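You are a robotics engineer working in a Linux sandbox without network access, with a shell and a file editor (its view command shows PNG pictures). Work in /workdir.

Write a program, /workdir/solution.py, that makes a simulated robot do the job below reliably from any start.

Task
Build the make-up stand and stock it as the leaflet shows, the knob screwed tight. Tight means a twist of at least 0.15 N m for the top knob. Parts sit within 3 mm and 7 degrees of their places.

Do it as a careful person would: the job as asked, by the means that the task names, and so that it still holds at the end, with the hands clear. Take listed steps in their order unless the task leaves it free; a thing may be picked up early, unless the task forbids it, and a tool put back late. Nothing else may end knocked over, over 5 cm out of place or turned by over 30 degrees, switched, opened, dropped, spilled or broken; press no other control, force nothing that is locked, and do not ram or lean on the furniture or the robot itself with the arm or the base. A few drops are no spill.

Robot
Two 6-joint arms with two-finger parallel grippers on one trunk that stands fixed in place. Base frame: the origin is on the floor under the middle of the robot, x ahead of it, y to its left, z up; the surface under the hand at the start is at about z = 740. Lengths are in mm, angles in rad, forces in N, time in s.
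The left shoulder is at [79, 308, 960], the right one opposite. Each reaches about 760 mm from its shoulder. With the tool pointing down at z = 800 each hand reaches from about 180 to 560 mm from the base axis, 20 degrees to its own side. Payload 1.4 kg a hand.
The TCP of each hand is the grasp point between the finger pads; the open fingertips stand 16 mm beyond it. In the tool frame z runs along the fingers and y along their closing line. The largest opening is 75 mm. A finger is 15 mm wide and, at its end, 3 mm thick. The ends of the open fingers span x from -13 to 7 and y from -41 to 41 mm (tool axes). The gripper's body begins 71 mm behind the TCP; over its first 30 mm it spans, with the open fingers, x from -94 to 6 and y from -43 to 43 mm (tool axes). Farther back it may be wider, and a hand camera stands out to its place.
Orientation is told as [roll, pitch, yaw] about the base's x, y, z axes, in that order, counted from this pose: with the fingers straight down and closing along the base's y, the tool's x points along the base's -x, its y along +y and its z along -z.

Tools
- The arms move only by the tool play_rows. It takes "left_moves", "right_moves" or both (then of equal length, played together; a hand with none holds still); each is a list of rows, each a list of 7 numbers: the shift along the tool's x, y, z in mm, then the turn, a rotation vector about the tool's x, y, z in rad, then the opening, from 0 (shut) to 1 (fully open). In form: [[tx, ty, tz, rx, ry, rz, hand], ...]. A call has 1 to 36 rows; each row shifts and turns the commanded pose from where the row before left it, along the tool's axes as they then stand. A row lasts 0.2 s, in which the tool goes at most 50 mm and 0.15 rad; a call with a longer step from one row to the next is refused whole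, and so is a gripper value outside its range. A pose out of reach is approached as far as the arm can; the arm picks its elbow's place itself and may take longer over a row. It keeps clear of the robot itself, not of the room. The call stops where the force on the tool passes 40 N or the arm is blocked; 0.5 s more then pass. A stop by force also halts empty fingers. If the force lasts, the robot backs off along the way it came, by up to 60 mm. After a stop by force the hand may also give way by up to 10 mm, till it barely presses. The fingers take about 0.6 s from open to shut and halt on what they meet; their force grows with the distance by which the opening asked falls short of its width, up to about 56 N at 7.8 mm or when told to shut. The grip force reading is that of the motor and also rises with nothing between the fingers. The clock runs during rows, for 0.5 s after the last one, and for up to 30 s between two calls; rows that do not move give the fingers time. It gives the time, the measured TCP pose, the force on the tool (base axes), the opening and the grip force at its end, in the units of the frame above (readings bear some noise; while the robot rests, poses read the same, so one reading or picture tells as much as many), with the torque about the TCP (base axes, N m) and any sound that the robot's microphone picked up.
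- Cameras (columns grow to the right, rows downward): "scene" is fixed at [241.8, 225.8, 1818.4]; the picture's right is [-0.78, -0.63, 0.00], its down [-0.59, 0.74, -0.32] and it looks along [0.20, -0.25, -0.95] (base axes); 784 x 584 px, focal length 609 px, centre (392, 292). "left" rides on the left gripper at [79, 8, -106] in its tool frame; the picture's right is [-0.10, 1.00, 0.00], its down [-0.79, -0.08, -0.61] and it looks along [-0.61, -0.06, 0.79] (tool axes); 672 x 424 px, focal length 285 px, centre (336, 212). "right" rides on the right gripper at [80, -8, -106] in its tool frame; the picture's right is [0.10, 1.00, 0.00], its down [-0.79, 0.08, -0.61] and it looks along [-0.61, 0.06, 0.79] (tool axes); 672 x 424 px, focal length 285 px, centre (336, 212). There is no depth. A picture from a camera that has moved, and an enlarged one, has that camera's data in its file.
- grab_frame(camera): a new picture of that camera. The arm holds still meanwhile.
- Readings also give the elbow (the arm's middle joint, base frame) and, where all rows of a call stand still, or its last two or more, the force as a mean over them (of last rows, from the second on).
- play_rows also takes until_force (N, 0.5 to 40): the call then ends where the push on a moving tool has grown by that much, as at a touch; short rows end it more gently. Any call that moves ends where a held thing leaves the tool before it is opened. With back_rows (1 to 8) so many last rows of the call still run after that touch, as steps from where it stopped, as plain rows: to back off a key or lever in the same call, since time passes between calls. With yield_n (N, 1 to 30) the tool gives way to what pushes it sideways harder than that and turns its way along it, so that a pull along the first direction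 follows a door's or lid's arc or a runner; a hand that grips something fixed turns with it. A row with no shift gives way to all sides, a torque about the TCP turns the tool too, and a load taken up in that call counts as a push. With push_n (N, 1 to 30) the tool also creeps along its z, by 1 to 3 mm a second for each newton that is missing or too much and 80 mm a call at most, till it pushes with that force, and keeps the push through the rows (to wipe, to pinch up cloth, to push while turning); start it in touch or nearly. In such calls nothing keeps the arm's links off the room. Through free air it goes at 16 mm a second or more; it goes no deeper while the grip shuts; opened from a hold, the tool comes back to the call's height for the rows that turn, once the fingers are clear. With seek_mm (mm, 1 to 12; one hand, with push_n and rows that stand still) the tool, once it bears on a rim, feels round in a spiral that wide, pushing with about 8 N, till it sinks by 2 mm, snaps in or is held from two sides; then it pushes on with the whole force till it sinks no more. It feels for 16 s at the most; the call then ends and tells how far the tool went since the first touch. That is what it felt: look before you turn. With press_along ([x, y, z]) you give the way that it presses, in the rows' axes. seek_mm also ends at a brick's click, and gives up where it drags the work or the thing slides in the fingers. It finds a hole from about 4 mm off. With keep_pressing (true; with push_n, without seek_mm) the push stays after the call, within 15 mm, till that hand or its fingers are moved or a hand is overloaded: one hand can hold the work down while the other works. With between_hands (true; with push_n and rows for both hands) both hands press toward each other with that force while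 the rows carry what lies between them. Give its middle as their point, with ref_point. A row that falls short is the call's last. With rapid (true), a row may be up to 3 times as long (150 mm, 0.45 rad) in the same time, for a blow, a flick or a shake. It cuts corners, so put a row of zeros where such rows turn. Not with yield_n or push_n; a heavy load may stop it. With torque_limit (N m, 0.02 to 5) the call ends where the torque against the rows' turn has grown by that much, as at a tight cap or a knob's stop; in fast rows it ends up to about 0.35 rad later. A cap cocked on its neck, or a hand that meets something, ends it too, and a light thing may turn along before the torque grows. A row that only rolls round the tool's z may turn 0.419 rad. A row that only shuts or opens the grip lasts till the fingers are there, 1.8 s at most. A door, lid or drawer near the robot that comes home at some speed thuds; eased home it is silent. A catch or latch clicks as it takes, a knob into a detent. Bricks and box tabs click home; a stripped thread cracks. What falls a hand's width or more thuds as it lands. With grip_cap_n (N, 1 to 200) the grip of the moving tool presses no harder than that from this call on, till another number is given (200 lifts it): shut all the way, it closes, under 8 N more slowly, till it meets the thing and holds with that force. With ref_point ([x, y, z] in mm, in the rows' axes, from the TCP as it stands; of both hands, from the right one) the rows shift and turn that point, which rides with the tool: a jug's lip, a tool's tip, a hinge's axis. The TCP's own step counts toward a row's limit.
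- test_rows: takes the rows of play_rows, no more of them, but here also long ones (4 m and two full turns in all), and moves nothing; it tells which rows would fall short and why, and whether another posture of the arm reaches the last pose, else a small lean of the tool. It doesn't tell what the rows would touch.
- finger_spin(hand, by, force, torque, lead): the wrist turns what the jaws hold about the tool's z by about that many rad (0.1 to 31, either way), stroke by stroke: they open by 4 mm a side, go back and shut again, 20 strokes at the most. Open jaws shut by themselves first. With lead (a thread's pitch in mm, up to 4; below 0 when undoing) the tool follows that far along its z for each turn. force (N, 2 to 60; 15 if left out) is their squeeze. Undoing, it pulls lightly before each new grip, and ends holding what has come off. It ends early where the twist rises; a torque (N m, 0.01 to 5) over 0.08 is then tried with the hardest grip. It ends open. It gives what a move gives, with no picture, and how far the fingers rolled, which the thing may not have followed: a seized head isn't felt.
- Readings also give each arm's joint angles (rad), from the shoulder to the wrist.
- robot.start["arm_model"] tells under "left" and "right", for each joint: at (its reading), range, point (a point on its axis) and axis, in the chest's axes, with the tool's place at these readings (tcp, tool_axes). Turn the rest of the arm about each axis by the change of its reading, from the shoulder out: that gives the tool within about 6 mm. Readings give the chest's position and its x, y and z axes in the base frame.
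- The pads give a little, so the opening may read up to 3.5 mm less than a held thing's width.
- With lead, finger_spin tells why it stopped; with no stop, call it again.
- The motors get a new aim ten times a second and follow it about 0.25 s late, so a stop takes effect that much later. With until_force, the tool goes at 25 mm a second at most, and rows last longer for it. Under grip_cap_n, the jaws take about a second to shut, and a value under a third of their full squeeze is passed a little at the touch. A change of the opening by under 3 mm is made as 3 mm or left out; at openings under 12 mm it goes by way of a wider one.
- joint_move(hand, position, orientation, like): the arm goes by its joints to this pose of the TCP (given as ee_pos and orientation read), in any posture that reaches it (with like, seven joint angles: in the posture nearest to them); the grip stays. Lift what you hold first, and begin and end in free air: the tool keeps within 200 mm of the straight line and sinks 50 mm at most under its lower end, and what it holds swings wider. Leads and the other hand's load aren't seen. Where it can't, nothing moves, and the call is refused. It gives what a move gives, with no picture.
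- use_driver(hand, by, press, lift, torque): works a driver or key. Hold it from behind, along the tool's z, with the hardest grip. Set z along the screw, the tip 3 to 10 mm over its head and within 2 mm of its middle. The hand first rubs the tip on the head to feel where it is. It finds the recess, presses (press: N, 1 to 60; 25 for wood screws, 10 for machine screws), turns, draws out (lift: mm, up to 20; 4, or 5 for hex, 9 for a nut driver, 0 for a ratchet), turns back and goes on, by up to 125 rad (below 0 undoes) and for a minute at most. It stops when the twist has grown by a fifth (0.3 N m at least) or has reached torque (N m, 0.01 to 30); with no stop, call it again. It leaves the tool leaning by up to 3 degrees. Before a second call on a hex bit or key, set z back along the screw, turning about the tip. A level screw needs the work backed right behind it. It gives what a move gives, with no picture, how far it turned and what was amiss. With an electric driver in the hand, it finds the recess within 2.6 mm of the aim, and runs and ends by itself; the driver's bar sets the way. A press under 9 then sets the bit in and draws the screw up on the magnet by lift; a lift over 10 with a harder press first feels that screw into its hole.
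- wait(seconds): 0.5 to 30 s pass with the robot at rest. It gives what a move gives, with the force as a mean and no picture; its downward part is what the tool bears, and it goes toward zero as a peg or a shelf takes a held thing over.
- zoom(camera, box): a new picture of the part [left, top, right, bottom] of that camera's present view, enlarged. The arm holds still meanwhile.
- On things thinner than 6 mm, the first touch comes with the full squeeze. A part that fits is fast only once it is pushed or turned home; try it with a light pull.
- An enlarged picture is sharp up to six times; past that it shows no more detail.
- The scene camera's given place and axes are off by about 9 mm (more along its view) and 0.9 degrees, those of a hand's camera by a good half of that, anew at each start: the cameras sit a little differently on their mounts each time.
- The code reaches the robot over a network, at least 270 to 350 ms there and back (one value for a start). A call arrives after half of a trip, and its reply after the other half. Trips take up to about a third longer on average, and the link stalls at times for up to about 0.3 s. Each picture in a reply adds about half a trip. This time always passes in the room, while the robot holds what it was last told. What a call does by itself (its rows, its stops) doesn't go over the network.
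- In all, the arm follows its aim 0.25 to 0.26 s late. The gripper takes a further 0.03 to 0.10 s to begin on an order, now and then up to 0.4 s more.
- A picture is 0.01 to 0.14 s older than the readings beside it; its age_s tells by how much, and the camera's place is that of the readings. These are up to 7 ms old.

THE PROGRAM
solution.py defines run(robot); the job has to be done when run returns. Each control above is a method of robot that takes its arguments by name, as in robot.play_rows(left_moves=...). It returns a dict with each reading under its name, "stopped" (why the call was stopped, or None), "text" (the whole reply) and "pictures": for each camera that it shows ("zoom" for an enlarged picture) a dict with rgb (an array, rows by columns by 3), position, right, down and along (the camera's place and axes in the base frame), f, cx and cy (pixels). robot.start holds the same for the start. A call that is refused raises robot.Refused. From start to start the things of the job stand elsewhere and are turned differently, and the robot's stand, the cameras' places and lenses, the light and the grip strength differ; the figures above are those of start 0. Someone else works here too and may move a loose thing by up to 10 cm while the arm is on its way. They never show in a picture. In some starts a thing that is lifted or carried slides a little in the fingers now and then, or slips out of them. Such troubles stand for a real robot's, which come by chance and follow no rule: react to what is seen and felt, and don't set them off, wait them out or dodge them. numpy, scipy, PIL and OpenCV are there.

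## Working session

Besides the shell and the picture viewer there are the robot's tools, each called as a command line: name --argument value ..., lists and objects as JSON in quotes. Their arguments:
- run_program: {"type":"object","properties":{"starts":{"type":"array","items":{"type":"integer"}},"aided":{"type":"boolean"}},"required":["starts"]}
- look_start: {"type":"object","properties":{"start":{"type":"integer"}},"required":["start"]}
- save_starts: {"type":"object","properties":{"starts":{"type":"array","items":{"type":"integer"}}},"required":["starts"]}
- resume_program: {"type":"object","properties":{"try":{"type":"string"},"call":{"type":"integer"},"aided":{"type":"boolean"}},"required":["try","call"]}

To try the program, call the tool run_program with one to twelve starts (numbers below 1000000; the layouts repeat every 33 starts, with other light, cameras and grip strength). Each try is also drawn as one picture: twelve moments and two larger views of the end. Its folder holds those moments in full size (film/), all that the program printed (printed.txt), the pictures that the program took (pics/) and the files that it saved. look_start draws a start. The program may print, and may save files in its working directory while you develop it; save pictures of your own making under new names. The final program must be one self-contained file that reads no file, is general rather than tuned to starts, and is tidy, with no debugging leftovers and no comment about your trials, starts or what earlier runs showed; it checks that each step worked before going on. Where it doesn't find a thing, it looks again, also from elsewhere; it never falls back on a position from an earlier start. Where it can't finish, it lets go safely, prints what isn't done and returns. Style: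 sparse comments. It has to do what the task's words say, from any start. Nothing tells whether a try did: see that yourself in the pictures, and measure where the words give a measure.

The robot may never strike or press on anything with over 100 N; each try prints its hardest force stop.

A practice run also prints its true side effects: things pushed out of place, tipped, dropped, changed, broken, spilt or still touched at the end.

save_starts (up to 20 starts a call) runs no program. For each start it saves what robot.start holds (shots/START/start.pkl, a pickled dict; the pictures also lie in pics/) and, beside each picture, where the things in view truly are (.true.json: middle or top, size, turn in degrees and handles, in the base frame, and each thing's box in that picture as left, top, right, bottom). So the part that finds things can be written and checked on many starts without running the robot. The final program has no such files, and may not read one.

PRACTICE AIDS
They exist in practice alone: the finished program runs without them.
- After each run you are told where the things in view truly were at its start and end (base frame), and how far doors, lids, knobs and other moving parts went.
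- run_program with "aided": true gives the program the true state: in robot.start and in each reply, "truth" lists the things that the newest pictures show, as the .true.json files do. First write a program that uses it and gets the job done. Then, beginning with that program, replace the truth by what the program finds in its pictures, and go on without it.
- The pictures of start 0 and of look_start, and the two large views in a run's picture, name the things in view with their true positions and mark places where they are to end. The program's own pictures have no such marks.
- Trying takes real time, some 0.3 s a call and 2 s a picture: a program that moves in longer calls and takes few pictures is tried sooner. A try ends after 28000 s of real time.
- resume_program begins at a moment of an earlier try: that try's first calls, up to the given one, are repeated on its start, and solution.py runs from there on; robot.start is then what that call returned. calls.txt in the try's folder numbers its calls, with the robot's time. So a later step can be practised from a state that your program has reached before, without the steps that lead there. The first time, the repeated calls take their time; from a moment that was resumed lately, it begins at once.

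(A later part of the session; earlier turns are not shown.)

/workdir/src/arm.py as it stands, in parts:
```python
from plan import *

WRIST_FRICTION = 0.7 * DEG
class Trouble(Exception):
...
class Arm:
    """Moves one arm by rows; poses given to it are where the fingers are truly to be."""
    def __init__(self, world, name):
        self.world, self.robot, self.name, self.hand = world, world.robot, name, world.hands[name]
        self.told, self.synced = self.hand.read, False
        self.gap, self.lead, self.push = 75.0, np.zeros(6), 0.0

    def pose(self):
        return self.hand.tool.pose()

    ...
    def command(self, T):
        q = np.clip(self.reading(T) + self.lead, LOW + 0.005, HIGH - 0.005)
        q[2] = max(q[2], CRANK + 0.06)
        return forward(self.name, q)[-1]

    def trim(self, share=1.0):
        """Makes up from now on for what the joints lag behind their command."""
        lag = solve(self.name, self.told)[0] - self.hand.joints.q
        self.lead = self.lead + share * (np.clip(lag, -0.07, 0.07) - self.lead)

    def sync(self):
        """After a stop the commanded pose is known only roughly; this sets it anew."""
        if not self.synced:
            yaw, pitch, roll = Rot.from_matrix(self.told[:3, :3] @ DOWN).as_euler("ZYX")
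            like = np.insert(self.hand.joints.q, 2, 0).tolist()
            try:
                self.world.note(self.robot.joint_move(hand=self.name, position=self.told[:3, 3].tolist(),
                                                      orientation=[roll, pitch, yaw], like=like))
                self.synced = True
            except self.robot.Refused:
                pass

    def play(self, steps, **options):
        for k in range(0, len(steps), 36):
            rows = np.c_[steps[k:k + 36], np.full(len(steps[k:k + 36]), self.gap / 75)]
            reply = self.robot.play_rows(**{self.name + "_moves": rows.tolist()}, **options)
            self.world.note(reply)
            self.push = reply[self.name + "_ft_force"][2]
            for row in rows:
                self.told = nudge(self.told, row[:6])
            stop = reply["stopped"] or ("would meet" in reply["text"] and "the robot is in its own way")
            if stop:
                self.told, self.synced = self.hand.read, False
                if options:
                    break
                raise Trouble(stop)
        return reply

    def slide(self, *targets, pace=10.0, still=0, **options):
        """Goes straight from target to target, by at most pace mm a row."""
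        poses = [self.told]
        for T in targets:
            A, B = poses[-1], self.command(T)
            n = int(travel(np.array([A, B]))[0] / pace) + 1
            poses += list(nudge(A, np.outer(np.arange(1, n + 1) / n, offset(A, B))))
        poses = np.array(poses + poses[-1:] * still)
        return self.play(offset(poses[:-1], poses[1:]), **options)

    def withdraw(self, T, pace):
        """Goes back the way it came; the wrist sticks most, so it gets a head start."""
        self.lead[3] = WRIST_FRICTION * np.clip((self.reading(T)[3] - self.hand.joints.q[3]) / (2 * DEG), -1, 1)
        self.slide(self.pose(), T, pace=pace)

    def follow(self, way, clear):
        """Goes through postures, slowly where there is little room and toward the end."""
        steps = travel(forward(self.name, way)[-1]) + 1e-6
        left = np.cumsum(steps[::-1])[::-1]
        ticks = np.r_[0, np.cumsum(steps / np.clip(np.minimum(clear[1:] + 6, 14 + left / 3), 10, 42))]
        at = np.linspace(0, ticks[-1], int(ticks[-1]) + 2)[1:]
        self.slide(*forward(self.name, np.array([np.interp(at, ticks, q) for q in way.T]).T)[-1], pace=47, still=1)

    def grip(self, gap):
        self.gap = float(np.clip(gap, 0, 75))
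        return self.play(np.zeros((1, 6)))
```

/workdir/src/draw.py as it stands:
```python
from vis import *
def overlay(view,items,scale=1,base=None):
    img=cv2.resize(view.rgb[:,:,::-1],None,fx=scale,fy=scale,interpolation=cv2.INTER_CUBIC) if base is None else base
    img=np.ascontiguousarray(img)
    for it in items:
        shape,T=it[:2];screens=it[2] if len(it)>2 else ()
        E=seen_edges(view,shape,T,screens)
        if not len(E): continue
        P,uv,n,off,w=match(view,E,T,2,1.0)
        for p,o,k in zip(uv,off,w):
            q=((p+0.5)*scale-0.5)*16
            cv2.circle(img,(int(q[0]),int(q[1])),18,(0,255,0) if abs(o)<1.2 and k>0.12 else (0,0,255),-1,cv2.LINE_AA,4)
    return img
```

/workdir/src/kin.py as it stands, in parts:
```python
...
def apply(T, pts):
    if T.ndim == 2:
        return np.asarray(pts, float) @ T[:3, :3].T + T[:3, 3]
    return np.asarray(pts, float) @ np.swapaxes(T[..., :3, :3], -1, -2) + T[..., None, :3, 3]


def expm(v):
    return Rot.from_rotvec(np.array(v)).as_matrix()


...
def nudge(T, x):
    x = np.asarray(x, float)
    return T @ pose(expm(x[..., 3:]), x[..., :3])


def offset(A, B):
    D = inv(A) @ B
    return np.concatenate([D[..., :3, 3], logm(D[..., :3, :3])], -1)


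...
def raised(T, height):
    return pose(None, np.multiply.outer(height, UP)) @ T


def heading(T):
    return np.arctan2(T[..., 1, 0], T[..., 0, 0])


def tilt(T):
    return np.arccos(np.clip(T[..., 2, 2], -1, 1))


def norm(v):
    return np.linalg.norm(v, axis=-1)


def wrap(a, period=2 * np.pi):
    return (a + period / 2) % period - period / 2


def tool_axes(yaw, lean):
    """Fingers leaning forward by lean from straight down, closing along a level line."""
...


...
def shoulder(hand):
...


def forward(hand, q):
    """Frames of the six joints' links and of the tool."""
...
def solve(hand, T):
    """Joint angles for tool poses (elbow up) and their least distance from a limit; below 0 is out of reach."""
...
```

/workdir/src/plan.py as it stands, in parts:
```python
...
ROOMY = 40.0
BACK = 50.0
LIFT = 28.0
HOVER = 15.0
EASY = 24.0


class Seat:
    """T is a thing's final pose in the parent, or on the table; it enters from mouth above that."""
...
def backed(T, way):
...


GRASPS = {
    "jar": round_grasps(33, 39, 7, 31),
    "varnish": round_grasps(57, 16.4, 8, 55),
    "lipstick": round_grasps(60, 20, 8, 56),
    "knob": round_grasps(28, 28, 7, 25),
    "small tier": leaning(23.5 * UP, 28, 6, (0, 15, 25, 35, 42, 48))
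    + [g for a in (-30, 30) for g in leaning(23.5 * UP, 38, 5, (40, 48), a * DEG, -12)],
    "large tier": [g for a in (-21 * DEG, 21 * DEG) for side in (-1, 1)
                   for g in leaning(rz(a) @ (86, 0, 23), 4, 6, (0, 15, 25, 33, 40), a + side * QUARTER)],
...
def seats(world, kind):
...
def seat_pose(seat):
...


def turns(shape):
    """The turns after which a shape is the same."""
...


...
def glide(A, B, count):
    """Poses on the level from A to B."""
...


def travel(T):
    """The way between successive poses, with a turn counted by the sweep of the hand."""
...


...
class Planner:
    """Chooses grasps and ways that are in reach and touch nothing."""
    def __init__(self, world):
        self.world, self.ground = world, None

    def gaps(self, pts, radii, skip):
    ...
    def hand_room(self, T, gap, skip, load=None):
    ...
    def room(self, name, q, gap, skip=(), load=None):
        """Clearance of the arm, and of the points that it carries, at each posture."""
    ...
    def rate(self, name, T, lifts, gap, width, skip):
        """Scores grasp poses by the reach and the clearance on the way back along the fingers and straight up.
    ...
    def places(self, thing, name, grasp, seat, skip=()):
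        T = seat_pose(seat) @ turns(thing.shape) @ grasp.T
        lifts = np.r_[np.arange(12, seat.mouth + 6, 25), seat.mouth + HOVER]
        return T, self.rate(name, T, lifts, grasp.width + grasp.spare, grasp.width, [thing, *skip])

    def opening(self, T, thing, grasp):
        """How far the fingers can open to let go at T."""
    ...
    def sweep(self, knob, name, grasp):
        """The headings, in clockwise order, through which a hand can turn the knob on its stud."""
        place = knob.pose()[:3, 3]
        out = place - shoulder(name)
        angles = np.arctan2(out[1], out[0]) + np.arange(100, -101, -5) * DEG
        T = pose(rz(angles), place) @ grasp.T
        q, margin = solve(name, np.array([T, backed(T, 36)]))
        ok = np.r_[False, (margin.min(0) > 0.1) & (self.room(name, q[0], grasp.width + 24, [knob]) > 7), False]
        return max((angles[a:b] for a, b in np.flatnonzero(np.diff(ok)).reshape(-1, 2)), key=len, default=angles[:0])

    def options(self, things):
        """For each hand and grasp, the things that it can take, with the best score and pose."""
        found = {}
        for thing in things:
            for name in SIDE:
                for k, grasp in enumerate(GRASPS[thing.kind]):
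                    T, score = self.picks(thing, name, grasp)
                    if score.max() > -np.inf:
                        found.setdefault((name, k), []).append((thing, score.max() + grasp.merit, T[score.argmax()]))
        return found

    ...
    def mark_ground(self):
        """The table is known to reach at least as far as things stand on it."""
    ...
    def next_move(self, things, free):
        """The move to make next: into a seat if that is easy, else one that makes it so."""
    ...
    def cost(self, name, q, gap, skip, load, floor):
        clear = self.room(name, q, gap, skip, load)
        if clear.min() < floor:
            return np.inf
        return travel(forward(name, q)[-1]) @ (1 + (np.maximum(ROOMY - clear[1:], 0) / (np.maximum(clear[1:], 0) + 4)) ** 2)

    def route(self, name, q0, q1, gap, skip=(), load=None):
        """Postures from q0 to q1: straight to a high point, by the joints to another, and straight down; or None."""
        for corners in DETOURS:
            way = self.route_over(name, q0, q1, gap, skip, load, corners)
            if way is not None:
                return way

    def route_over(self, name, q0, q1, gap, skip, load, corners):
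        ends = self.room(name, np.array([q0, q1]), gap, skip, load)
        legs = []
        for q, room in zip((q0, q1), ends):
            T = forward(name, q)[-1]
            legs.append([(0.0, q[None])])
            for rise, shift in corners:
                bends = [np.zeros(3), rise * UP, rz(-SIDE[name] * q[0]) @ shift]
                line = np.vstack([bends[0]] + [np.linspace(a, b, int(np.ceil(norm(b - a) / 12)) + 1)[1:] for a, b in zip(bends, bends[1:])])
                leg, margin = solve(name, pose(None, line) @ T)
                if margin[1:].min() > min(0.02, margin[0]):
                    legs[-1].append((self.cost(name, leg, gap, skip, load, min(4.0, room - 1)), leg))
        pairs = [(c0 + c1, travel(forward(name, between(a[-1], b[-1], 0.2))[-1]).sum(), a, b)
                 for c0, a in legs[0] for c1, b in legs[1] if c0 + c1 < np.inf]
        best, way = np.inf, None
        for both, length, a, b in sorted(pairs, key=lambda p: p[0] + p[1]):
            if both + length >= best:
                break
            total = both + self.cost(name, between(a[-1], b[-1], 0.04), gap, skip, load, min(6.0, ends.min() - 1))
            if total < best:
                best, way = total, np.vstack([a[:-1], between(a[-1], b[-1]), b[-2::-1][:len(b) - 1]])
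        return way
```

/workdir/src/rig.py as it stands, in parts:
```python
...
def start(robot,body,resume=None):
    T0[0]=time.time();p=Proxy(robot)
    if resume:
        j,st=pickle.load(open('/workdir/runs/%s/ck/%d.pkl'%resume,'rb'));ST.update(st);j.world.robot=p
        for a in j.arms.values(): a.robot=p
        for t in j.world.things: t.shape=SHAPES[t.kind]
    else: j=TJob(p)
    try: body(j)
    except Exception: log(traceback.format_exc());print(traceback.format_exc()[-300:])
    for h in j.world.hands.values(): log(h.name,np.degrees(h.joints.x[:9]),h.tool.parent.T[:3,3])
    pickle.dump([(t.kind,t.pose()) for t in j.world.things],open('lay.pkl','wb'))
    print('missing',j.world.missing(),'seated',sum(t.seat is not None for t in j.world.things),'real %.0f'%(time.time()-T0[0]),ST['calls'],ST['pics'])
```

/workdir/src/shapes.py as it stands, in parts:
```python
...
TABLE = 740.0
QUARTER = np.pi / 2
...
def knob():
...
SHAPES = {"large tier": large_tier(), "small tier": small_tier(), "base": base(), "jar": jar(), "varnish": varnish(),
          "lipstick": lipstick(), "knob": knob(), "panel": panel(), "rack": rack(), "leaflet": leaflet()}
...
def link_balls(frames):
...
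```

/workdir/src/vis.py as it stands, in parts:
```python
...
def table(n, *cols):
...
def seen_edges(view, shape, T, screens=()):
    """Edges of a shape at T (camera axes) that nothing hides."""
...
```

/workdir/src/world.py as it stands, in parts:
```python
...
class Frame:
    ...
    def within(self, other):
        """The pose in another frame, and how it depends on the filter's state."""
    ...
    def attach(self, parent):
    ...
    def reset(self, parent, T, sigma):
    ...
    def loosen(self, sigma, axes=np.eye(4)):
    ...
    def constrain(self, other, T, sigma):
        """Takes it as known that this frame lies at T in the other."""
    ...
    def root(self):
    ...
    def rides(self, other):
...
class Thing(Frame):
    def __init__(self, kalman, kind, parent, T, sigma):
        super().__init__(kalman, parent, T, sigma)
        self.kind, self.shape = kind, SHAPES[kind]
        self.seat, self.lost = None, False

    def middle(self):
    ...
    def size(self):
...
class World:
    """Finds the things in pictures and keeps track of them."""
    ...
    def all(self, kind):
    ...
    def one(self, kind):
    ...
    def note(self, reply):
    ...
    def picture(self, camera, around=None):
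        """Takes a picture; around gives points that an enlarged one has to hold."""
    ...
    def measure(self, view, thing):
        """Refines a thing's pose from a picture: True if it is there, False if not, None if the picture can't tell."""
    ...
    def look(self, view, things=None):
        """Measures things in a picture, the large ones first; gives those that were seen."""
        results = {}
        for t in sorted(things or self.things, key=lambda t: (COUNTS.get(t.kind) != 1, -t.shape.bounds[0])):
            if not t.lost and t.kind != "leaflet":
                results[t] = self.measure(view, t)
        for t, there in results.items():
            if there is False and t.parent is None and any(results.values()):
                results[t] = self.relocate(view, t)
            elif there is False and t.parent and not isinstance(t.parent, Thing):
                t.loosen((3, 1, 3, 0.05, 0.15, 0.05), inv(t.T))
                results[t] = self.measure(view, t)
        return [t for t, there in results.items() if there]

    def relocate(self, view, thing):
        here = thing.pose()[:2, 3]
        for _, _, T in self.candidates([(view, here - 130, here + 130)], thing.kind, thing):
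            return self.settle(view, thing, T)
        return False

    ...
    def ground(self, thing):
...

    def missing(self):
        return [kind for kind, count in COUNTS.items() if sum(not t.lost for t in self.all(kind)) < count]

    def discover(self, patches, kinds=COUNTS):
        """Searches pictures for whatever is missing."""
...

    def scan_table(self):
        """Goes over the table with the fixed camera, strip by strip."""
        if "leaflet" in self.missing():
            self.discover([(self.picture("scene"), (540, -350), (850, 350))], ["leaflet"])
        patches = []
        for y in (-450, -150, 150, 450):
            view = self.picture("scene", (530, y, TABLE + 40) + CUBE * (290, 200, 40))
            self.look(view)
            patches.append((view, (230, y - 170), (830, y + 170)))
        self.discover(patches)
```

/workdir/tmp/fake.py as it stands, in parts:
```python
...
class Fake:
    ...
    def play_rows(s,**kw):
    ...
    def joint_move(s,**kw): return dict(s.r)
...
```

```bash
cd /workdir; cp -r src src_v1; python - <<'E'
p=open('src/world.py').read()
p=p.replace("self.seat, self.lost = None, False\n","self.seat, self.lost, self.missed = None, False, 0\n")
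old=p[p.index("        for t, there in results.items():\n            if there is False and t.parent is None"):p.index("    def relocate(")]
p=p.replace(old,'''        for t in [t for t, there in results.items() if there is False]:
            if t.parent:
                results[t] = self.refind(view, t)
            elif any(results.values()):
                results[t] = self.relocate(view, t)
        for t, there in results.items():
            t.missed = 0 if there else t.missed + (there is False)
        return [t for t, there in results.items() if there]

    def refind(self, view, thing):
        """Looks more widely for a thing that is held or belongs to another."""
        there, known = self.measure(view, thing), self.filter.P
        for scale in (1, 3):
            if there is False:
                self.filter.P = known.copy()
                if not isinstance(thing.parent, Thing):
                    thing.loosen(scale * np.array([3, 1, 3, 0.03, 0.12, 0.03]), inv(thing.T))
                elif thing.shape.rough and thing.seat:
                    thing.root().loosen((12 * scale, 12 * scale, 0, 0, 0, 0.3))
                elif thing.seat is None:
                    thing.loosen(scale * np.array([2, 2, 3, 0.07, 0.07, 0.03]))
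                else:
                    break
                there = self.measure(view, thing)
                if not there:
                    self.filter.P, there = known, False
        return there

''')
p=p.replace("""    def missing(self):""","""    def lose(self, thing):
        thing.attach(None)
        thing.seat, thing.lost, thing.missed = None, True, 0

    def missing(self):""")
p=p.replace("""            patches.append((view, (230, y - 170), (830, y + 170)))
        self.discover(patches)""","""            patches.append((view, (230, y - 170), (830, y + 170)))
        for thing in self.things:
            if thing.missed > 1 and thing.parent is None:
                self.lose(thing)
        self.discover(patches)""")
open('src/world.py','w').write(p)

p=open('src/plan.py').read()
p=p.replace("self.world, self.ground = world, None\n","self.world, self.ground, self.failed = world, None, []\n")
p=p.replace("""        return T, self.rate(name, T, lifts, grasp.width + grasp.spare, grasp.width, [thing, *skip])
""","""        score = self.rate(name, T, lifts, grasp.width + grasp.spare, grasp.width, [thing, *skip])
        if thing.kind == "knob" and seat.parent:
            score = np.min([np.roll(score, k) for k in range(len(FIRST_TURN) + 1)], 0)
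        return T, score
""")
p=p.replace("EASY = 24.0\n","EASY = 24.0\nFIRST_TURN = np.array([-12, -24, -36, -48]) * DEG\n")
p=p.replace("""                    if score.max() > -np.inf:
                        found.setdefault((name, k), []).append((thing, score.max() + grasp.merit, T[score.argmax()]))""",
"""                    merit = grasp.merit - 5 * sum(m.thing is thing and m.hand == name and m.grasp is grasp for m in self.failed)
                    if score.max() > -np.inf:
                        found.setdefault((name, k), []).append((thing, score.max() + merit, T[score.argmax()]))""")
p=p.replace("""        return travel(forward(name, q)[-1]) @ (1 + (np.maximum(ROOMY - clear[1:], 0) / (np.maximum(clear[1:], 0) + 4)) ** 2)""",
"""        T = forward(name, q)[-1]
        lowest = apply(T, np.vstack([16 * UP, load]))[..., 2].min(1)
        risk = (np.maximum(ROOMY - clear, 0) / (np.maximum(clear, 0) + 4)) ** 2 + np.clip((TABLE + 90 - lowest) / 20, 0, 1.5)
        return travel(T) @ (1 + risk[1:])""")
p=p.replace("def route(self, name, q0, q1, gap, skip=(), load=None):","def route(self, name, q0, q1, gap, skip, load):")
p=p.replace("backed(T, 36)","backed(T, SHORT_BACK)").replace("BACK = 50.0\n","BACK = 50.0\nSHORT_BACK = 36.0\n")
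open('src/plan.py','w').write(p)

p=open('src/arm.py').read()
old=p[p.index("    def sync(self):"):p.index("    def slide(")]
p=p.replace(old,'''    def sync(self):
        """After a stop the commanded pose is known only roughly; this sets it anew."""
        if not self.synced:
            T = self.command(self.pose())
            yaw, pitch, roll = Rot.from_matrix(T[:3, :3] @ DOWN).as_euler("ZYX")
            like = np.insert(self.hand.joints.q, 2, 0).tolist()
            try:
                self.world.note(self.robot.joint_move(hand=self.name, position=T[:3, 3].tolist(), orientation=[roll, pitch, yaw], like=like))
                self.told, self.synced = T, True
            except self.robot.Refused:
                pass

    def play(self, steps):
        for k in range(0, len(steps), 36):
            rows = np.c_[steps[k:k + 36], np.full(len(steps[k:k + 36]), self.gap / 75)]
            try:
                reply = self.robot.play_rows(**{self.name + "_moves": rows.tolist()})
            except self.robot.Refused as refusal:
                raise Trouble(str(refusal))
            self.world.note(reply)
            self.push, self.twist = reply[self.name + "_ft_force"][2], reply[self.name + "_ft_torque"][2]
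            for row in rows:
                self.told = nudge(self.told, row[:6])
            if reply["stopped"] or "would meet" in reply["text"]:
                self.told, self.synced = self.hand.read, False
                raise Trouble(reply["stopped"] or "the robot is in its own way")

''')
p=p.replace("pace=10.0, still=0, **options):","pace=10.0, still=0):").replace("return self.play(offset(poses[:-1], poses[1:]), **options)","self.play(offset(poses[:-1], poses[1:]))").replace("return self.play(np.zeros((1, 6)))","self.play(np.zeros((1, 6)))")
p=p.replace("self.gap, self.lead, self.push = 75.0, np.zeros(6), 0.0","self.gap, self.lead, self.push, self.twist = 75.0, np.zeros(6), 0.0, 0.0")
open('src/arm.py','w').write(p)
E
cat > src/job.py <<'E'
from arm import *

ORDER = ["large tier", "panel", "jar", "small tier", "knob", "varnish", "lipstick"]
TOLERANCE = {"jar": 1.5, "varnish": 1.4, "lipstick": 1.0, "knob": 1.1}
NUDGED = np.array([0.6, 0.6, 0, 0, 0, 0.006])
SLIP = np.array([0.8, 0.2, 0.8, 0.008, 0.03, 0.008])
KNOB_GAP = 52


class Fitting:
    """Brings a held thing down into a seat, and watches both with the hand's camera."""

    def __init__(self, job, arm, thing, seat, goal):
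        self.job, self.world, self.arm, self.thing, self.seat, self.goal = job, job.world, arm, thing, seat, goal
        self.tip = np.eye(3)

    def target(self):
        return self.seat.parent.pose() @ self.goal if self.seat.parent else self.goal

    def aim(self, height, x=0.0, y=0.0, turn=0.0):
        return self.target() @ pose(rz(turn) @ self.tip, (x, y, height)) @ inv(self.thing.T)

    def miss(self):
        return offset(self.target(), self.thing.pose())

    def height(self):
        return self.miss()[2]

    def off_line(self):
        """Sideways miss, tilt and, where it matters, the turn, in mm."""
        x, shape = self.miss(), self.thing.shape
        return max(norm(x[:2]), abs(x[5]) * 35 if shape.period else 0, norm(x[3:5]) * 25)

    def look(self, whole=False):
        thing, parent = self.thing, self.seat.parent
        if not self.job.holds(self.arm):
            raise Trouble("it slipped out")
        around = np.vstack([apply(thing.pose(), thing.shape.skin * 1.15), apply(self.target(), CUBE * (40, 40, 12))])
        view = self.world.picture(self.arm.name, None if whole else around)
        near = [t for t in self.world.things if parent and t.rides(parent.root()) and t.shape.rough]
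        seen = self.world.look(view, None if whole else [thing] + near)
        self.job.say("look", thing in seen, any(t in seen for t in near), self.miss()[:3], np.degrees(self.miss()[3:]))
        return any(t in seen for t in near)

    def look_again(self):
        """After a touch both may have moved a little."""
        self.thing.loosen(SLIP, inv(self.thing.T))
        if self.seat.parent:
            self.seat.parent.root().loosen(NUDGED)
        self.look()

    def line_up(self, top):
        """The joints stick, so each correction is made by coming down anew."""
        for k, more in enumerate((0, 0, 0, 0.1, 0.2, 0.4, 0.7, 1.2)):
            tolerance = more + (TOLERANCE.get(self.thing.kind, 0.8) if self.seat.parent else 4)
            self.arm.trim(1.0 if k < 2 else 0.55)
            self.arm.slide(self.aim(top + 14), self.aim(top + 5), pace=5, still=2)
            if self.off_line() < tolerance + 0.7 or k == 1:
                self.look()
                if self.off_line() < tolerance and self.height() > top + 1:
                    return

    def sink(self, height, lag, free):
        """Goes down till the thing is below a height; False if it is held up."""
        for extra in (3, 6.5):
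            self.arm.slide(self.aim(height - lag - extra), pace=3, still=1)
            self.look_again()
            if self.height() < height:
                return True
            if self.arm.push > free + 4:
                break
        return False

    def stir(self, height):
        """Feels about for the opening in widening circles."""
        a = np.linspace(0, 5 * np.pi, 26)
        turn = 3 * DEG * np.sin(1.7 * a) * bool(self.thing.shape.period)
        self.arm.slide(*(self.aim(height, r * np.cos(b), r * np.sin(b), t) for r, b, t in zip(1.5 + a / 5, a, turn)),
                       self.aim(height), pace=14)

    def enter(self, top):
        for attempt in range(4):
            self.line_up(top)
            lag, free, past = np.clip(self.height() - top - 5, -3, 3), self.arm.push, max(top - 5, 2)
            if self.sink(past, lag, free):
                return
            self.job.say("blocked")
            if attempt:
                self.stir(top - 4 - lag)
                self.look_again()
                if self.height() < top - 3 and self.sink(past, lag, free):
                    return
            self.arm.slide(self.aim(top + 14), self.aim(top + 7), pace=5, still=1)
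        raise Trouble("it does not go in")

    def thread(self):
        """Sets the knob on its stud and turns it till the thread has it."""
        for attempt in range(4):
            self.line_up(self.seat.mouth)
            low = 6 - np.clip(self.height() - self.seat.mouth - 5, -3, 3)
            self.arm.slide(self.aim(low + 1), pace=3, still=1)
            if attempt:
                self.stir(low + 1)
            self.arm.slide(*(self.aim(low, turn=a) for a in FIRST_TURN), pace=14, still=1)
            self.look_again()
            if self.height() < 9.7:
                return
            self.job.say("blocked")
            self.arm.slide(*(self.aim(low + 3, turn=a) for a in FIRST_TURN[::-1]), self.aim(low + 3), pace=14)
            self.arm.slide(self.aim(self.seat.mouth + 14), self.aim(self.seat.mouth + 7), pace=5, still=1)
        raise Trouble("it does not go on")

    def lower(self):
        """A tier held by its rim jams when it tips toward the hand, so it is tipped slightly away."""
        free, step, jams = self.arm.push, 10, 0
        reach = inv(self.thing.T)[:3, 3] * (1, 1, 0)
        self.tip = expm(np.cross(reach, UP) / 86 * 0.8 * DEG) if norm(reach) > 60 else np.eye(3)
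        while self.height() > 13:
            height = max(self.height() - step, 7)
            self.arm.slide(self.aim(height), pace=3)
            step = 16
            if self.height() > 50 or self.arm.push > free + 3:
                self.look_again()
            if self.height() > min(height + 6, height + step - 2) or self.arm.push > free + 6:
                step, jams = 8, jams + 1
                self.job.say("jam")
                if jams > 5:
                    raise Trouble("it sticks")
                for _ in range(2):
                    self.arm.slide(self.aim(self.height() + 3), pace=3, still=1)
                    self.look_again()
        self.tip = np.eye(3)
        for height in (-1.5, -4):
            if self.height() > 1 and self.arm.push < free + 5:
                self.arm.slide(self.aim(height), pace=3, still=1)
        if self.height() > 3:
            self.look_again()
        if self.height() > 6:
            raise Trouble("it does not go down")


class Screwing:
    """Turns the knob in strokes. It is tight when it drags the whole stand round, which takes about 0.3 N m."""

    def __init__(self, job):
        self.job, self.world = job, job.world
        self.knob, self.tier, self.base = (job.world.one(kind) for kind in ("knob", "small tier", "base"))
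        choices = [(job.plan.sweep(self.knob, name, grasp), name, grasp) for name in SIDE for grasp in GRASPS["knob"]]
        self.angles, name, self.grasp = max(choices, key=lambda c: min(len(c[0]), 37) + 4 * c[2].merit - 99 * (len(c[0]) < 8))
        if len(self.angles) < 8:
            raise Trouble("no hand can turn the knob")
        self.arm, self.pace = job.arms[name], 42 + 6 * max(self.grasp.merit, -3)

    def height(self):
        return self.knob.within(self.base)[0][2, 3] - 120

    def aim(self, angle, down=0.0):
        return pose(rz(angle), apply(self.base.pose(), (120 + self.height() - down) * UP)) @ self.grasp.T

    def look(self, turn):
        """Gives the angle by which the stand has gone round clockwise."""
        before = heading(self.base.pose())
        self.base.loosen((1.5, 1.5, 0, 0, 0, turn))
        self.knob.loosen((0.1, 0.1, 0.6, 0, 0, 0))
        self.world.look(self.world.picture(self.arm.name, apply(self.tier.pose(), CUBE * (70, 70, 30) + 30 * UP)), [self.tier, self.knob])
        self.job.say("knob h %.2f" % self.height(), self.base.pose()[:2, 3], "%.1f" % np.degrees(heading(self.base.pose())), "twist", self.arm.twist)
        return wrap(before - heading(self.base.pose()), QUARTER)

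    def stroke(self):
        """Near the end it goes in short parts. True if the stand came along."""
        arm, angles, dragged = self.arm, self.angles, 0.0
        arm.trim(0.4)
        arm.slide(self.aim(angles[0]), still=1)
        arm.grip(0)
        if not 24 < arm.hand.gap < 32:
            raise Trouble("the grip on the knob is amiss")
        if self.height() > 2.6:
            arm.slide(*(self.aim(a, 1) for a in angles[::2]), pace=self.pace)
            return False
        for part in np.array_split(angles, len(angles) // 6):
            arm.slide(*(self.aim(a, 1.5) for a in part), pace=self.pace)
            if arm.twist > 0.17 or dragged > 4 * DEG:
                dragged += self.look(0.2)
            if dragged > 14 * DEG:
                return True
        return False

    def run(self):
        arm, job, heights = self.arm, self.job, []
        job.go(arm, backed(self.aim(self.angles[0]), SHORT_BACK), KNOB_GAP)
        self.world.look(self.world.picture(arm.name))
        arm.trim()
        arm.slide(self.aim(self.angles[0]), pace=8, still=2)
        self.look(0.01)
        while len(heights) < 16 or self.height() < heights[-16] - 0.8:
            job.mark()
            heights.append(self.height())
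            if self.knob.missed > 1:
                raise Trouble("the knob is gone")
            tight = self.stroke()
            arm.grip(KNOB_GAP)
            if not tight:
                arm.slide(*(self.aim(a) for a in self.angles[::-2]), pace=self.pace + 5, still=2)
                tight = abs(self.look(0.25)) > 20 * DEG
            if tight:
                arm.withdraw(backed(arm.pose(), SHORT_BACK), 9)
                self.look(0.05)
                if self.height() < 3:
                    return
                break
        raise Trouble("the knob does not go down")


class Job:
    def __init__(self, robot):
        self.world = World(robot)
        self.plan = Planner(self.world)
        self.arms = {name: Arm(self.world, name) for name in SIDE}
        self.rests = {name: self.resting_places(name) for name in SIDE}
        self.busy, self.seats, self.tight = set(SIDE), {}, False

    def say(self, *words):
        pass

    def mark(self):
        pass

    def resting_places(self, name):
        """Poses beside the table, first those that hide least of it from the fixed camera."""
        eye, s = self.world.eyes["scene"].pose()[:3, 3], SIDE[name]
        rays = np.mgrid[300:760:50, -500:501:50, 770:771].reshape(3, -1).T - eye
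        rays /= norm(rays)[:, None]

        def hidden(T):
            pts, radii = link_balls(forward(name, solve(name, T)[0]))
            along = rays @ (pts - eye).T
            return (((pts - eye) ** 2).sum(1) - along ** 2 < (radii + 10) ** 2).any(1).sum()

        return sorted((pose(tool_axes(s * a, 0), shoulder(name) + rz(s * a) @ (r, 0, 30))
                       for r in (230, 280) for a in np.array([45, 65, 85, 105]) * DEG if r * np.sin(a) < 265), key=hidden)

    def held(self, arm):
        return [t for t in self.world.things if t.rides(arm.hand.tool)]

    def holds(self, arm):
        return bool(self.held(arm)) and arm.hand.gap > max(arm.grasp.width - 12, 1.5)

    def load(self, arm):
        return np.vstack([np.zeros((0, 3))] + [apply(t.within(arm.hand.tool)[0], t.shape.skin) for t in self.held(arm)])

    def go(self, arm, T, gap=None, short=False):
        """Takes the hand through free air to T, with the other one out of the way."""
        for name in self.busy - {arm.name}:
            self.park(self.arms[name])
        self.busy.add(arm.name)
        self.fly(arm, T, gap, short)

    def fly(self, arm, T, gap=None, short=False):
        """With short, it stops before the way gets narrow."""
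        arm.sync()
        held, load = self.held(arm), self.load(arm)
        widest = round(max(arm.hand.gap, gap or 0))
        goal, margin = solve(arm.name, T)
        way = self.plan.route(arm.name, solve(arm.name, arm.pose())[0], goal, widest, held, load) if margin > 0 else None
        if way is None:
            raise Trouble("no free way")
        clear = self.plan.room(arm.name, way, widest, held, load)
        end = max(np.flatnonzero(clear > 14), default=0) + 1 if short else len(way)
        arm.lead = np.zeros(6)
        arm.gap = arm.gap if gap is None else float(np.clip(gap, 0, 75))
        if end > 1:
            arm.follow(way[:end], clear[:end])

    def park(self, arm):
        if arm.name in self.busy:
            self.fly(arm, self.rests[arm.name][0])
            self.busy.discard(arm.name)

    def overlook(self, name, point, height):
        """Looks at a point with the hand's camera, from this far above it; gives the picture."""
        arm, out = self.arms[name], (point - shoulder(name)) * (1, 1, 0)
        for lean in np.array([15, 28, 40, 50]) * DEG:
            T = pose(tool_axes(np.arctan2(out[1], out[0]), lean))
            eye = point + height * (UP - np.tan(lean + 0.38) * out / norm(out))
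            T[:3, 3] = eye - (T @ arm.hand.eye.T)[:3, 3]
            q, margin = solve(name, T)
            if margin > 0.1 and self.plan.room(name, q[None], 12)[0] > 35:
                self.go(arm, T, 12)
                return self.world.picture(name)

    def inspect(self, name, point, height):
        view = self.overlook(name, np.asarray(point, float), height)
        if view:
            self.world.look(view)
            self.world.discover([(view, (230, -620), (830, 620))])
        return view

    def glance(self, arm, thing):
        around = apply(thing.pose(), thing.shape.skin * 1.2) + np.resize(CUBE, (100, 3)) * 12
        return self.world.look(self.world.picture(arm.name, around), [thing])

    def scan(self):
        for arm in self.arms.values():
            self.park(arm)
        self.world.scan_table()

    def search(self):
        """Looks for what is missing with the hands' cameras: where it was last, then all over the table."""
        places = [(*t.middle()[:2], TABLE) for t in self.world.things if t.lost]
        for point in places + [(x, y, TABLE) for y in (380, 100, -100, -380) for x in (420, 600)]:
            if set(self.world.missing()) - {"leaflet"}:
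                any(self.inspect("left" if point[1] > 0 else "right", point, height) for height in (280, 200))

    def survey(self):
        """Finds the things; each arm then looks at some of them, which tells how it truly stands."""
        world = self.world
        self.scan()
        for name, kind in (("right", "small tier"), ("left", "large tier")):
            for kind, y, height in ((kind, 220 * SIDE[name], 300), ("base", 0, 190)):
                known = world.all(kind)
                if self.inspect(name, known[0].middle() if known else (520, y, TABLE), height) and kind == "base" and world.all(kind):
                    self.glance(self.arms[name], world.one(kind))
        self.search()
        if not all(world.all(kind) for kind in ("base", "large tier", "small tier", "rack")):
            raise Trouble("parts of the stand are not to be found")
        self.plan.mark_ground()
        self.seats = {kind: seats(world, kind) for kind in ORDER}

    def take(self, move):
        world, arm, thing, grasp = self.world, self.arms[move.hand], move.thing, move.grasp
        hold, gap = inv(thing.pose()) @ move.pick, grasp.width + 2 * grasp.spare

        def aim(back):
            return backed(thing.pose() @ hold, back)

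        self.go(arm, aim(BACK), gap)
        seen = world.look(world.picture(arm.name))
        self.say("seen", thing in seen, offset(move.pick, aim(0))[:3])
        if thing.missed and not self.glance(arm, thing) and thing.root() not in seen:
            world.lose(thing.root())
            raise Trouble("it is gone")
        if norm(offset(move.pick, aim(0)) * (1, 1, 1, 90, 90, 90 if thing.shape.period else 0)) > 15 \
                or self.plan.hand_room(aim(np.array([0, 14, 30.0])), gap, [thing]).min() < 0:
            return False
        arm.trim()
        arm.slide(aim(30), pace=8, still=1)
        self.glance(arm, thing)
        if norm(arm.pose()[:3, 3] - aim(30)[:3, 3]) > 15:
            raise Trouble("it has moved")
        arm.trim()
        arm.slide(aim(0), pace=8, still=1)
        for _ in range(3):
            miss = offset(aim(0), arm.pose())
            self.say("at grasp", miss[:3], np.degrees(miss[3:]))
            if norm(miss * (0.8, 1.3, 0.8, 40, 20, 30 if thing.shape.period else 0)) < 2.4:
                break
            arm.trim(0.8)
            arm.slide(aim(11), aim(0), pace=6, still=2)
        before = offset(hold, inv(thing.pose()) @ arm.pose())
        if norm(before[:3]) > 7:
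            raise Trouble("the fingers are held up")
        arm.grip(0)
        self.say("gap", arm.hand.gap, "of", grasp.width)
        if not max(grasp.width - 4, 1.5) < arm.hand.gap < grasp.width + 3:
            arm.grip(gap)
            raise Trouble("the grip is amiss")
        thing.reset(arm.hand.tool, inv(nudge(hold, before * (1, 0, 1, 0, 1, 0))), np.zeros(6))
        thing.loosen((1.2, 0.5, 1.2, 0.02, 0.025, 0.02), inv(thing.T))
        thing.seat, arm.grasp = None, grasp
        arm.withdraw(raised(arm.pose(), LIFT), 7)
        if thing.kind != "base":
            self.glance(arm, thing)
        return True

    def put(self, arm, thing, seat):
        grasp = arm.grasp._replace(T=inv(thing.T))
        score = self.plan.places(thing, arm.name, grasp, seat)[1]
        if score.max() == -np.inf:
            score = self.plan.places(thing, arm.name, arm.grasp, seat)[1]
        if score.max() == -np.inf:
            raise Trouble("there is no room for the hand")
        fitting = Fitting(self, arm, thing, seat, seat.T @ turns(thing.shape)[score.argmax()])
        if "tier" in thing.kind and seat.parent:
            self.peek(arm, fitting)
        self.go(arm, fitting.aim(seat.mouth + HOVER), short=True)
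        thing.loosen(SLIP, inv(thing.T))
        fitting.look(whole=True)
        if norm(fitting.miss()[:3] - (seat.mouth + HOVER) * UP) > 12:
            self.go(arm, fitting.aim(seat.mouth + HOVER))
        try:
            self.fit(fitting)
        except Trouble:
            if self.holds(arm):
                arm.slide(raised(arm.pose(), max(seat.mouth + HOVER - fitting.height(), 0)), pace=4)
            raise
        self.let_go(arm, thing, seat)
        miss, up = fitting.miss(), 8 if thing.kind == "knob" else 0
        self.say("put", miss[:3], np.degrees(miss[3:]))
        if thing.missed and not self.glance(arm, thing):
            self.world.lose(thing)
        elif seat.parent and norm(miss[:2]) < 4 and abs(miss[2] - up) < 2.5 and norm(miss[3:5]) < 0.1:
            thing.constrain(seat.parent, raised(fitting.goal, up), (0.5, 0.5, 0.4 + up, 0.01, 0.01, 0.03 + up))
            thing.seat = seat if seat in self.seats[thing.kind] else None

    def fit(self, fitting):
        kind, seat = fitting.thing.kind, fitting.seat
        if not seat.parent:
            fitting.line_up(0)
        elif kind == "knob":
            return fitting.thread()
        else:
            for top in (seat.mouth, seat.mouth - 15) if "tier" in kind else (seat.mouth,):
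                fitting.enter(top)
        fitting.lower()

    def peek(self, arm, fitting):
        """A tier will hide the stand, so the camera first looks past its rim."""
        tier, base, best = fitting.thing, fitting.seat.parent, []
        hover = fitting.aim(fitting.seat.mouth + HOVER + 15)
        shown = base if tier.kind == "large tier" else self.world.one("large tier")
        for T in pose(None, rz(np.arange(12) * np.pi / 6) @ (115, 0, 0)) @ hover:
            (q, margin), V = solve(arm.name, T), inv(T @ arm.hand.eye.T)
            if margin > 0.05 and self.plan.room(arm.name, q[None], round(arm.hand.gap), [tier], self.load(arm))[0] > 20:
                edges = seen_edges(self.world.lenses[arm.name], shown.shape, V @ shown.pose(), [(tier.shape, V @ T @ tier.T, 3)])
                best.append((len(edges) - norm(T[:3, 3] - arm.pose()[:3, 3]) / 5, T))
        if best:
            self.go(arm, max(best, key=lambda b: b[0])[1])
            fitting.look(whole=True)

    def let_go(self, arm, thing, seat):
        thing.attach(seat.parent)
        arm.grip(self.plan.opening(arm.pose(), thing, arm.grasp))
        arm.withdraw(backed(arm.pose(), BACK), 9)
        thing.loosen((1, 1, 1.2, 0.02, 0.02, 0.02))
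        if seat.parent:
            thing.root().loosen(2 * NUDGED)
        else:
            self.world.ground(thing)
        self.world.look(self.world.picture(arm.name), [t for t in self.world.things if t.rides(thing.root())])

    def shift_stand(self, arm, base, seat):
        """Carries the stand by its post, just clear of the table."""
        start = raised(base.pose(), TABLE - base.pose()[2, 3])
        steps = glide(pose(rz(heading(start)), start[:3, 3]), seat.T, 8) @ inv(base.T)
        arm.trim()
        arm.slide(*raised(steps, 12), pace=12, still=1)
        arm.trim()
        arm.slide(raised(steps[-1], -1), pace=4)
        arm.lead = np.zeros(6)
        arm.slide(arm.pose(), pace=5, still=1)
        self.let_go(arm, base, seat)

    def set_down(self, arm):
        """Frees the hand: at a clear place if it can, else right where it is."""
        thing = self.held(arm)[0].root()
        stops = [] if thing.kind == "base" else self.plan.stops(thing)
        for stop in sorted(stops, key=lambda s: -self.plan.places(thing, arm.name, arm.grasp, s)[1].max())[:2]:
            with suppress(Trouble):
                if self.holds(arm):
                    self.put(arm, thing, stop)
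        if self.holds(arm):
            free = arm.push
            while apply(thing.pose(), thing.shape.skin)[:, 2].min() > TABLE + 1 and arm.push < free + 6 and self.holds(arm):
                arm.slide(raised(arm.pose(), -4), pace=4, still=1)
            self.let_go(arm, thing, Seat(None, thing.pose(), 0))

    def recover(self):
        """Gets the hands free and clear after a mishap, and looks what has become of the things."""
        for arm in (self.arms[name] for name in sorted(self.busy)):
            with suppress(Trouble):
                if self.holds(arm):
                    self.set_down(arm)
            with suppress(Trouble):
                for thing in self.held(arm)[:1]:
                    self.world.lose(thing.root())
                gap = round(min(arm.hand.gap + 8, 75))
                if self.plan.hand_room(arm.pose()[None], gap, ())[0] < 15:
                    arm.grip(gap)
                    arm.withdraw(backed(arm.pose(), 40), 8)
                self.world.look(self.world.picture(arm.name))
        with suppress(Trouble):
            self.scan()

    def step(self, kind):
        """Makes one move toward getting the things of a kind into their seats."""
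        world = self.world
        world.watch_table()
        things = [t for t in world.all(kind) if t.seat is None and not t.lost]
        if not things or any(t.lost for t in world.things):
            self.search()
            things = [t for t in world.all(kind) if t.seat is None and not t.lost]
        move = things and self.plan.next_move(things, self.free_seats(kind))
        if not move:
            raise Trouble("it is out of reach" if things else "it is not to be found")
        self.say("MOVE", move.thing.kind, move.thing.pose()[:2, 3], move.hand, "lean %.0f" % np.degrees(np.pi - tilt(move.grasp.T)),
                 "score %.0f" % move.score, "to", seat_pose(move.seat)[:3, 3])
        self.plan.failed.append(move)
        if self.take(move):
            (self.shift_stand if move.thing.kind == "base" else self.put)(self.arms[move.hand], move.thing, move.seat)
        self.plan.failed.pop()

    def free_seats(self, kind):
        return [s for s in self.seats[kind] if all(t.seat is not s for t in self.world.things)]

    def done(self, kind):
        return bool(self.seats) and not self.free_seats(kind) and (self.tight or kind != "knob")

    def fill(self, kind):
        troubles = 0
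        for _ in range(10 + 4 * len(self.seats[kind])):
            if self.done(kind):
                return
            self.mark()
            try:
                if self.free_seats(kind):
                    self.step(kind)
                else:
                    Screwing(self).run()
                    self.tight = True
            except Trouble as trouble:
                self.say("TROUBLE", trouble)
                self.recover()
                troubles += 1
                if troubles > 5:
                    raise Trouble(f"{kind}: {trouble}")
        if not self.done(kind):
            raise Trouble(f"{kind}: it does not stay in its seat")

    def build(self):
        if not self.seats:
            self.survey()
        for kind in ORDER:
            self.fill(kind)

    def finish(self):
        for arm in self.arms.values():
            with suppress(Trouble):
                self.park(arm)
        undone = [kind for kind in ORDER if not self.done(kind)]
        print("Not done: " + ", ".join(undone) if undone else "The stand is built and stocked, and its knob is tight.")
E
python - <<'E'
p=open('/workdir/src/world.py').read()
p=p.replace("""    def scan_table(self):""","""    def watch_table(self):
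        \"\"\"Checks with the fixed camera that the loose things are still where they were.\"\"\"
        loose = [t for t in self.things if t.parent is None and not t.lost and t.kind != "leaflet"]
        self.look(self.picture("scene", np.vstack([t.middle() + CUBE * (t.size() + 30) for t in loose])), loose)

    def scan_table(self):""")
open('/workdir/src/world.py','w').write(p)
p=open('/workdir/src/arm.py').read()
p=p.replace("from plan import *\n","from contextlib import suppress\n\nfrom plan import *\n").replace("self.told, self.synced = self.hand.read, False\n        self.gap,","self.told, self.synced, self.grasp = self.hand.read, False, None\n        self.gap,")
open('/workdir/src/arm.py','w').write(p)
p=open('/workdir/src/rig.py').read()
p=p.replace("        for t in j.world.things: t.shape=SHAPES[t.kind]\n    else","        for t in j.world.things: t.shape=SHAPES[t.kind];t.missed=getattr(t,'missed',0)\n        j.tight=getattr(j,'tight',False);j.plan.failed=getattr(j.plan,'failed',[])\n    else")
p=p.replace("print(traceback.format_exc()[-300:])","print(traceback.format_exc()[-200:])")
open('/workdir/src/rig.py','w').write(p)
E
cd tmp; (OMP_NUM_THREADS=1 python h1.py 0 1 2 3 4 5 6 7 8 9 > h1a.txt 2>&1 &  OMP_NUM_THREADS=1 python h1.py 10 11 12 13 14 15 16 17 18 19 > h1b.txt 2>&1; wait); cat h1a.txt h1b.txt
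```

```text
0 25s l15:35 | l50:26 l28:32 l28:33 l28:34 | l42:32 r42:33 S[r[-21.  26.]90] l0:30 l42:33 | r25:33 | r25:35 | r34:36 l25:37 r25:37 r15:37 | r34:35 l25:36 r25:37 r15:37
1 21s l15:35 | l28:34 l28:34 l28:34 l28:35 | l0:29 r42:32 l49:33 S[r[-102.  -42.]60] l0:32 | r25:33 | r15:36 | r49:33 l34:36 r15:38 r15:38 | r25:37 r25:37 r15:37 r15:37
2 21s r40:34 | l40:30 l28:33 S[r[-19. 138.]0] l28:32 l28:33 | l49:28 r49:32 l42:33 S[l[-25.   0.]-60] r49:32 | r25:34 | r49:30 | l15:37 r25:37 l25:37 r15:37 | r42:33 r34:35 r15:36 r25:36
3 18s l25:34 | l40:24 l28:32 l28:35 R[l33] S[l[0. 0.]-90] l28:35 | r49:30 l49:33 S[r[-78.  20.]90] l0:30 l49:33 | r25:33 | r34:34 | r34:30 r34:36 r15:37 r25:37 | r34:35 l34:36 r25:36 r15:37
4 20s r33:34 | l28:32 S[r[-33.  73.]45] l15:34 R[l25] l28:28 R[l25] S[l[0. 0.]90] l15:34 | l49:30 r42:32 l49:33 S[l[-75.  50.]45] l0:32 | r35:33 | P | r42:31 l15:37 r25:37 r15:37 | r57:26 r34:36 r25:37 r15:37
5 19s l25:35 | l50:29 l28:33 l28:33 l28:34 | l0:31 l42:32 S[l[0. 0.]90] l49:33 S[l[0. 0.]60] l42:31 | r48:26 | l49:32 | l34:36 l25:37 l25:37 l15:38 | l49:33 r42:33 r42:35 l25:36
6 22s l15:35 | l15:33 l15:34 l15:35 l15:36 | r49:32 l0:32 l49:33 S[l[0. 0.]-60] r42:32 | r35:34 | r42:33 | l25:36 l25:36 l25:36 l15:38 | r49:26 r49:31 r25:36 r25:36
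7 21s l15:35 | l28:32 l15:33 l15:34 R[l25] l28:32 | l49:26 r49:33 l42:33 S[r[-110.  -38.]60] l0:32 | r15:34 | r15:36 | r49:33 r34:36 l15:37 r15:38 | r25:36 r15:37 r15:37
8 17s l15:36 | l15:34 l15:34 l0:35 l15:35 | r0:29 l42:31 l0:31 r42:33 | r25:33 | r42:33 | r34:36 l25:36 r25:37 r15:37 | l42:34 r34:35 r25:36 r25:37
9 24s l25:35 | l28:31 l28:32 l15:33 l15:35 | l0:30 l42:33 S[r[-26.  52.]90] l0:29 l42:32 | r35:32 | r34:34 | r42:34 r25:37 l15:37 r25:37 | r42:34 r34:36 l25:36 r25:37
10 22s l15:35 | l28:34 l15:34 R[l33] l28:34 R[l25] l0:34 | r49:28 l42:31 l49:32 S[l[-58. -64.]15] l0:32 | r25:34 | r49:32 | l42:35 r15:37 l15:37 l15:37 | r49:28 r42:34 l25:35 r25:37
11 19s l25:35 | l28:30 l28:31 l15:34 l15:35 | r0:30 l42:32 r42:33 S[r[-40.  58.]45] l49:31 | r15:35 | r15:36 | r25:37 r25:37 r15:37 r15:38 | r49:30 r25:36 r15:37 r15:37
Traceback (most recent call last):
  File "/workdir/tmp/h1.py", line 16, in <module>
    free=seats(w,kind);todo=w.all(kind);oo=[]
  File "/workdir/src/plan.py", line 57, in seats
    return [Seat(world.one("base"), pose(None, z * UP), 132 - z)]
                 ~~~~~~~~~^^^^^^^^
  File "/workdir/src/world.py", line 186, in one
    return self.all(kind)[0]
           ~~~~~~~~~~~~~~^^^
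IndexError: list index out of range
```

```bash
cd /workdir; python - <<'E'
p=open('/workdir/src/job.py').read()
p=p.replace("""            if self.knob.missed > 1:
                raise""","""            if self.knob.missed > 1:
                self.world.lose(self.knob)
                raise""")
p=p.replace("""        world.watch_table()
""","""        world.watch_table()
        if any(t.missed > 1 and t.parent is None for t in world.things):
            self.scan()
""")
open('/workdir/src/job.py','w').write(p)
E
cat > solution.py <<'E'
import sys;sys.path.insert(0,'/workdir/src')
from rig import *
def body(j):
    j.build();j.finish()
def run(robot): start(robot,body)
E
cd tmp; (OMP_NUM_THREADS=1 python h1.py 13 14 15 16 > h1a.txt 2>&1 &  OMP_NUM_THREADS=1 python h1.py 17 18 19 > h1b.txt 2>&1; wait); cat h1a.txt h1b.txt; cd ..; OMP_NUM_THREADS=1 timeout 100 python tmp/fake.py 6; tail -5 tmp/fk/log.txt | cut -c1-200
```

```text
13 20s l15:35 | l15:34 l15:35 l15:36 l15:36 | r0:31 l42:31 l0:31 l0:32 | r15:34 | r15:36 | l15:35 r15:35 r15:36 l25:37 | r25:36 r25:37 r25:37 r15:37
14 22s l15:35 | l28:34 l28:34 l15:35 l15:36 | l0:29 l49:32 r42:33 S[l[0. 0.]-60] r42:30 | r35:34 | r34:34 | l49:33 r34:36 r25:37 l15:37 | l34:35 l34:35 r25:36 r25:36
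15 29s l15:35 | l28:34 l15:35 l15:36 R[l25] l15:34 | l0:31 l0:31 l42:33 S[l[-40.   7.]-60] l0:31 | R[r40] r35:33 | r34:34 | r25:37 l25:37 l15:37 l15:37 | l42:34 r25:36 l25:36 l15:37
Traceback (most recent call last):
  File "/workdir/tmp/h1.py", line 16, in <module>
    free=seats(w,kind);todo=w.all(kind);oo=[]
  File "/workdir/src/plan.py", line 58, in seats
    return four(*{"panel": ("large tier", 48.5, 0, 16.5), "jar": ("large tier", 56, QUARTER / 2, 5),
  File "/workdir/src/plan.py", line 53, in four
    return [Seat(world.one(parent), pose(rz(first + k * QUARTER)) @ pose(None, (radius, 0, 4)), mouth) for k in range(4)]
                 ~~~~~~~~~^^^^^^^^
  File "/workdir/src/world.py", line 186, in one
    return self.all(kind)[0]
           ~~~~~~~~~~~~~~^^^
IndexError: list index out of range
17 27s l25:35 | l28:32 l28:33 l15:34 l15:35 | l49:31 r0:31 r49:32 R[r25] S[r[-16.  39.]60] l42:32 | r15:34 | r34:35 | r15:37 l15:37 r15:37 r15:37 | r25:36 r25:36 r15:36 r15:37
18 34s l25:35 | l28:30 l28:32 l28:35 R[l25] l28:30 | r42:32 l42:32 S[l[0. 0.]-90] r49:31 S[l[0. 0.]-90] l42:30 | r48:26 | r49:32 | l34:34 l25:37 l15:37 R[r57] l25:36 | r42:34 l42:34 r34:35 l34:36
19 23s l25:35 | l28:33 l28:33 l15:34 l15:35 | l0:26 l42:32 r49:33 S[l[-22. -21.]-60] r49:32 | r35:34 | r25:34 | l49:28 r25:37 l15:37 r15:37 | r34:35 l25:36 r15:36 r25:37
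r/src/job.py", line 536, in build
    self.fill(kind)
    ~~~~~~~~~^^^^^^
  File "/workdir/src/job.py", line 528, in fill
    raise Trouble(f"{kind}: {trouble}")
arm.Trouble: large tier: it has moved

missing ['small tier', 'lipstick'] seated 0 real 87 131 79
    raise Trouble(f"{kind}: {trouble}")
arm.Trouble: large tier: it has moved

left [-0.1  0.7 -0.9  2.1  0.6 -3.8  0.  -0.  -0. ] [-0.5  0.5 -0.5]
right [ 0.5 -0.7  0.6 -0.6 -0.8 -1.3 -0.   0.   0. ] [ 0.1 -0.2  0.2]
```

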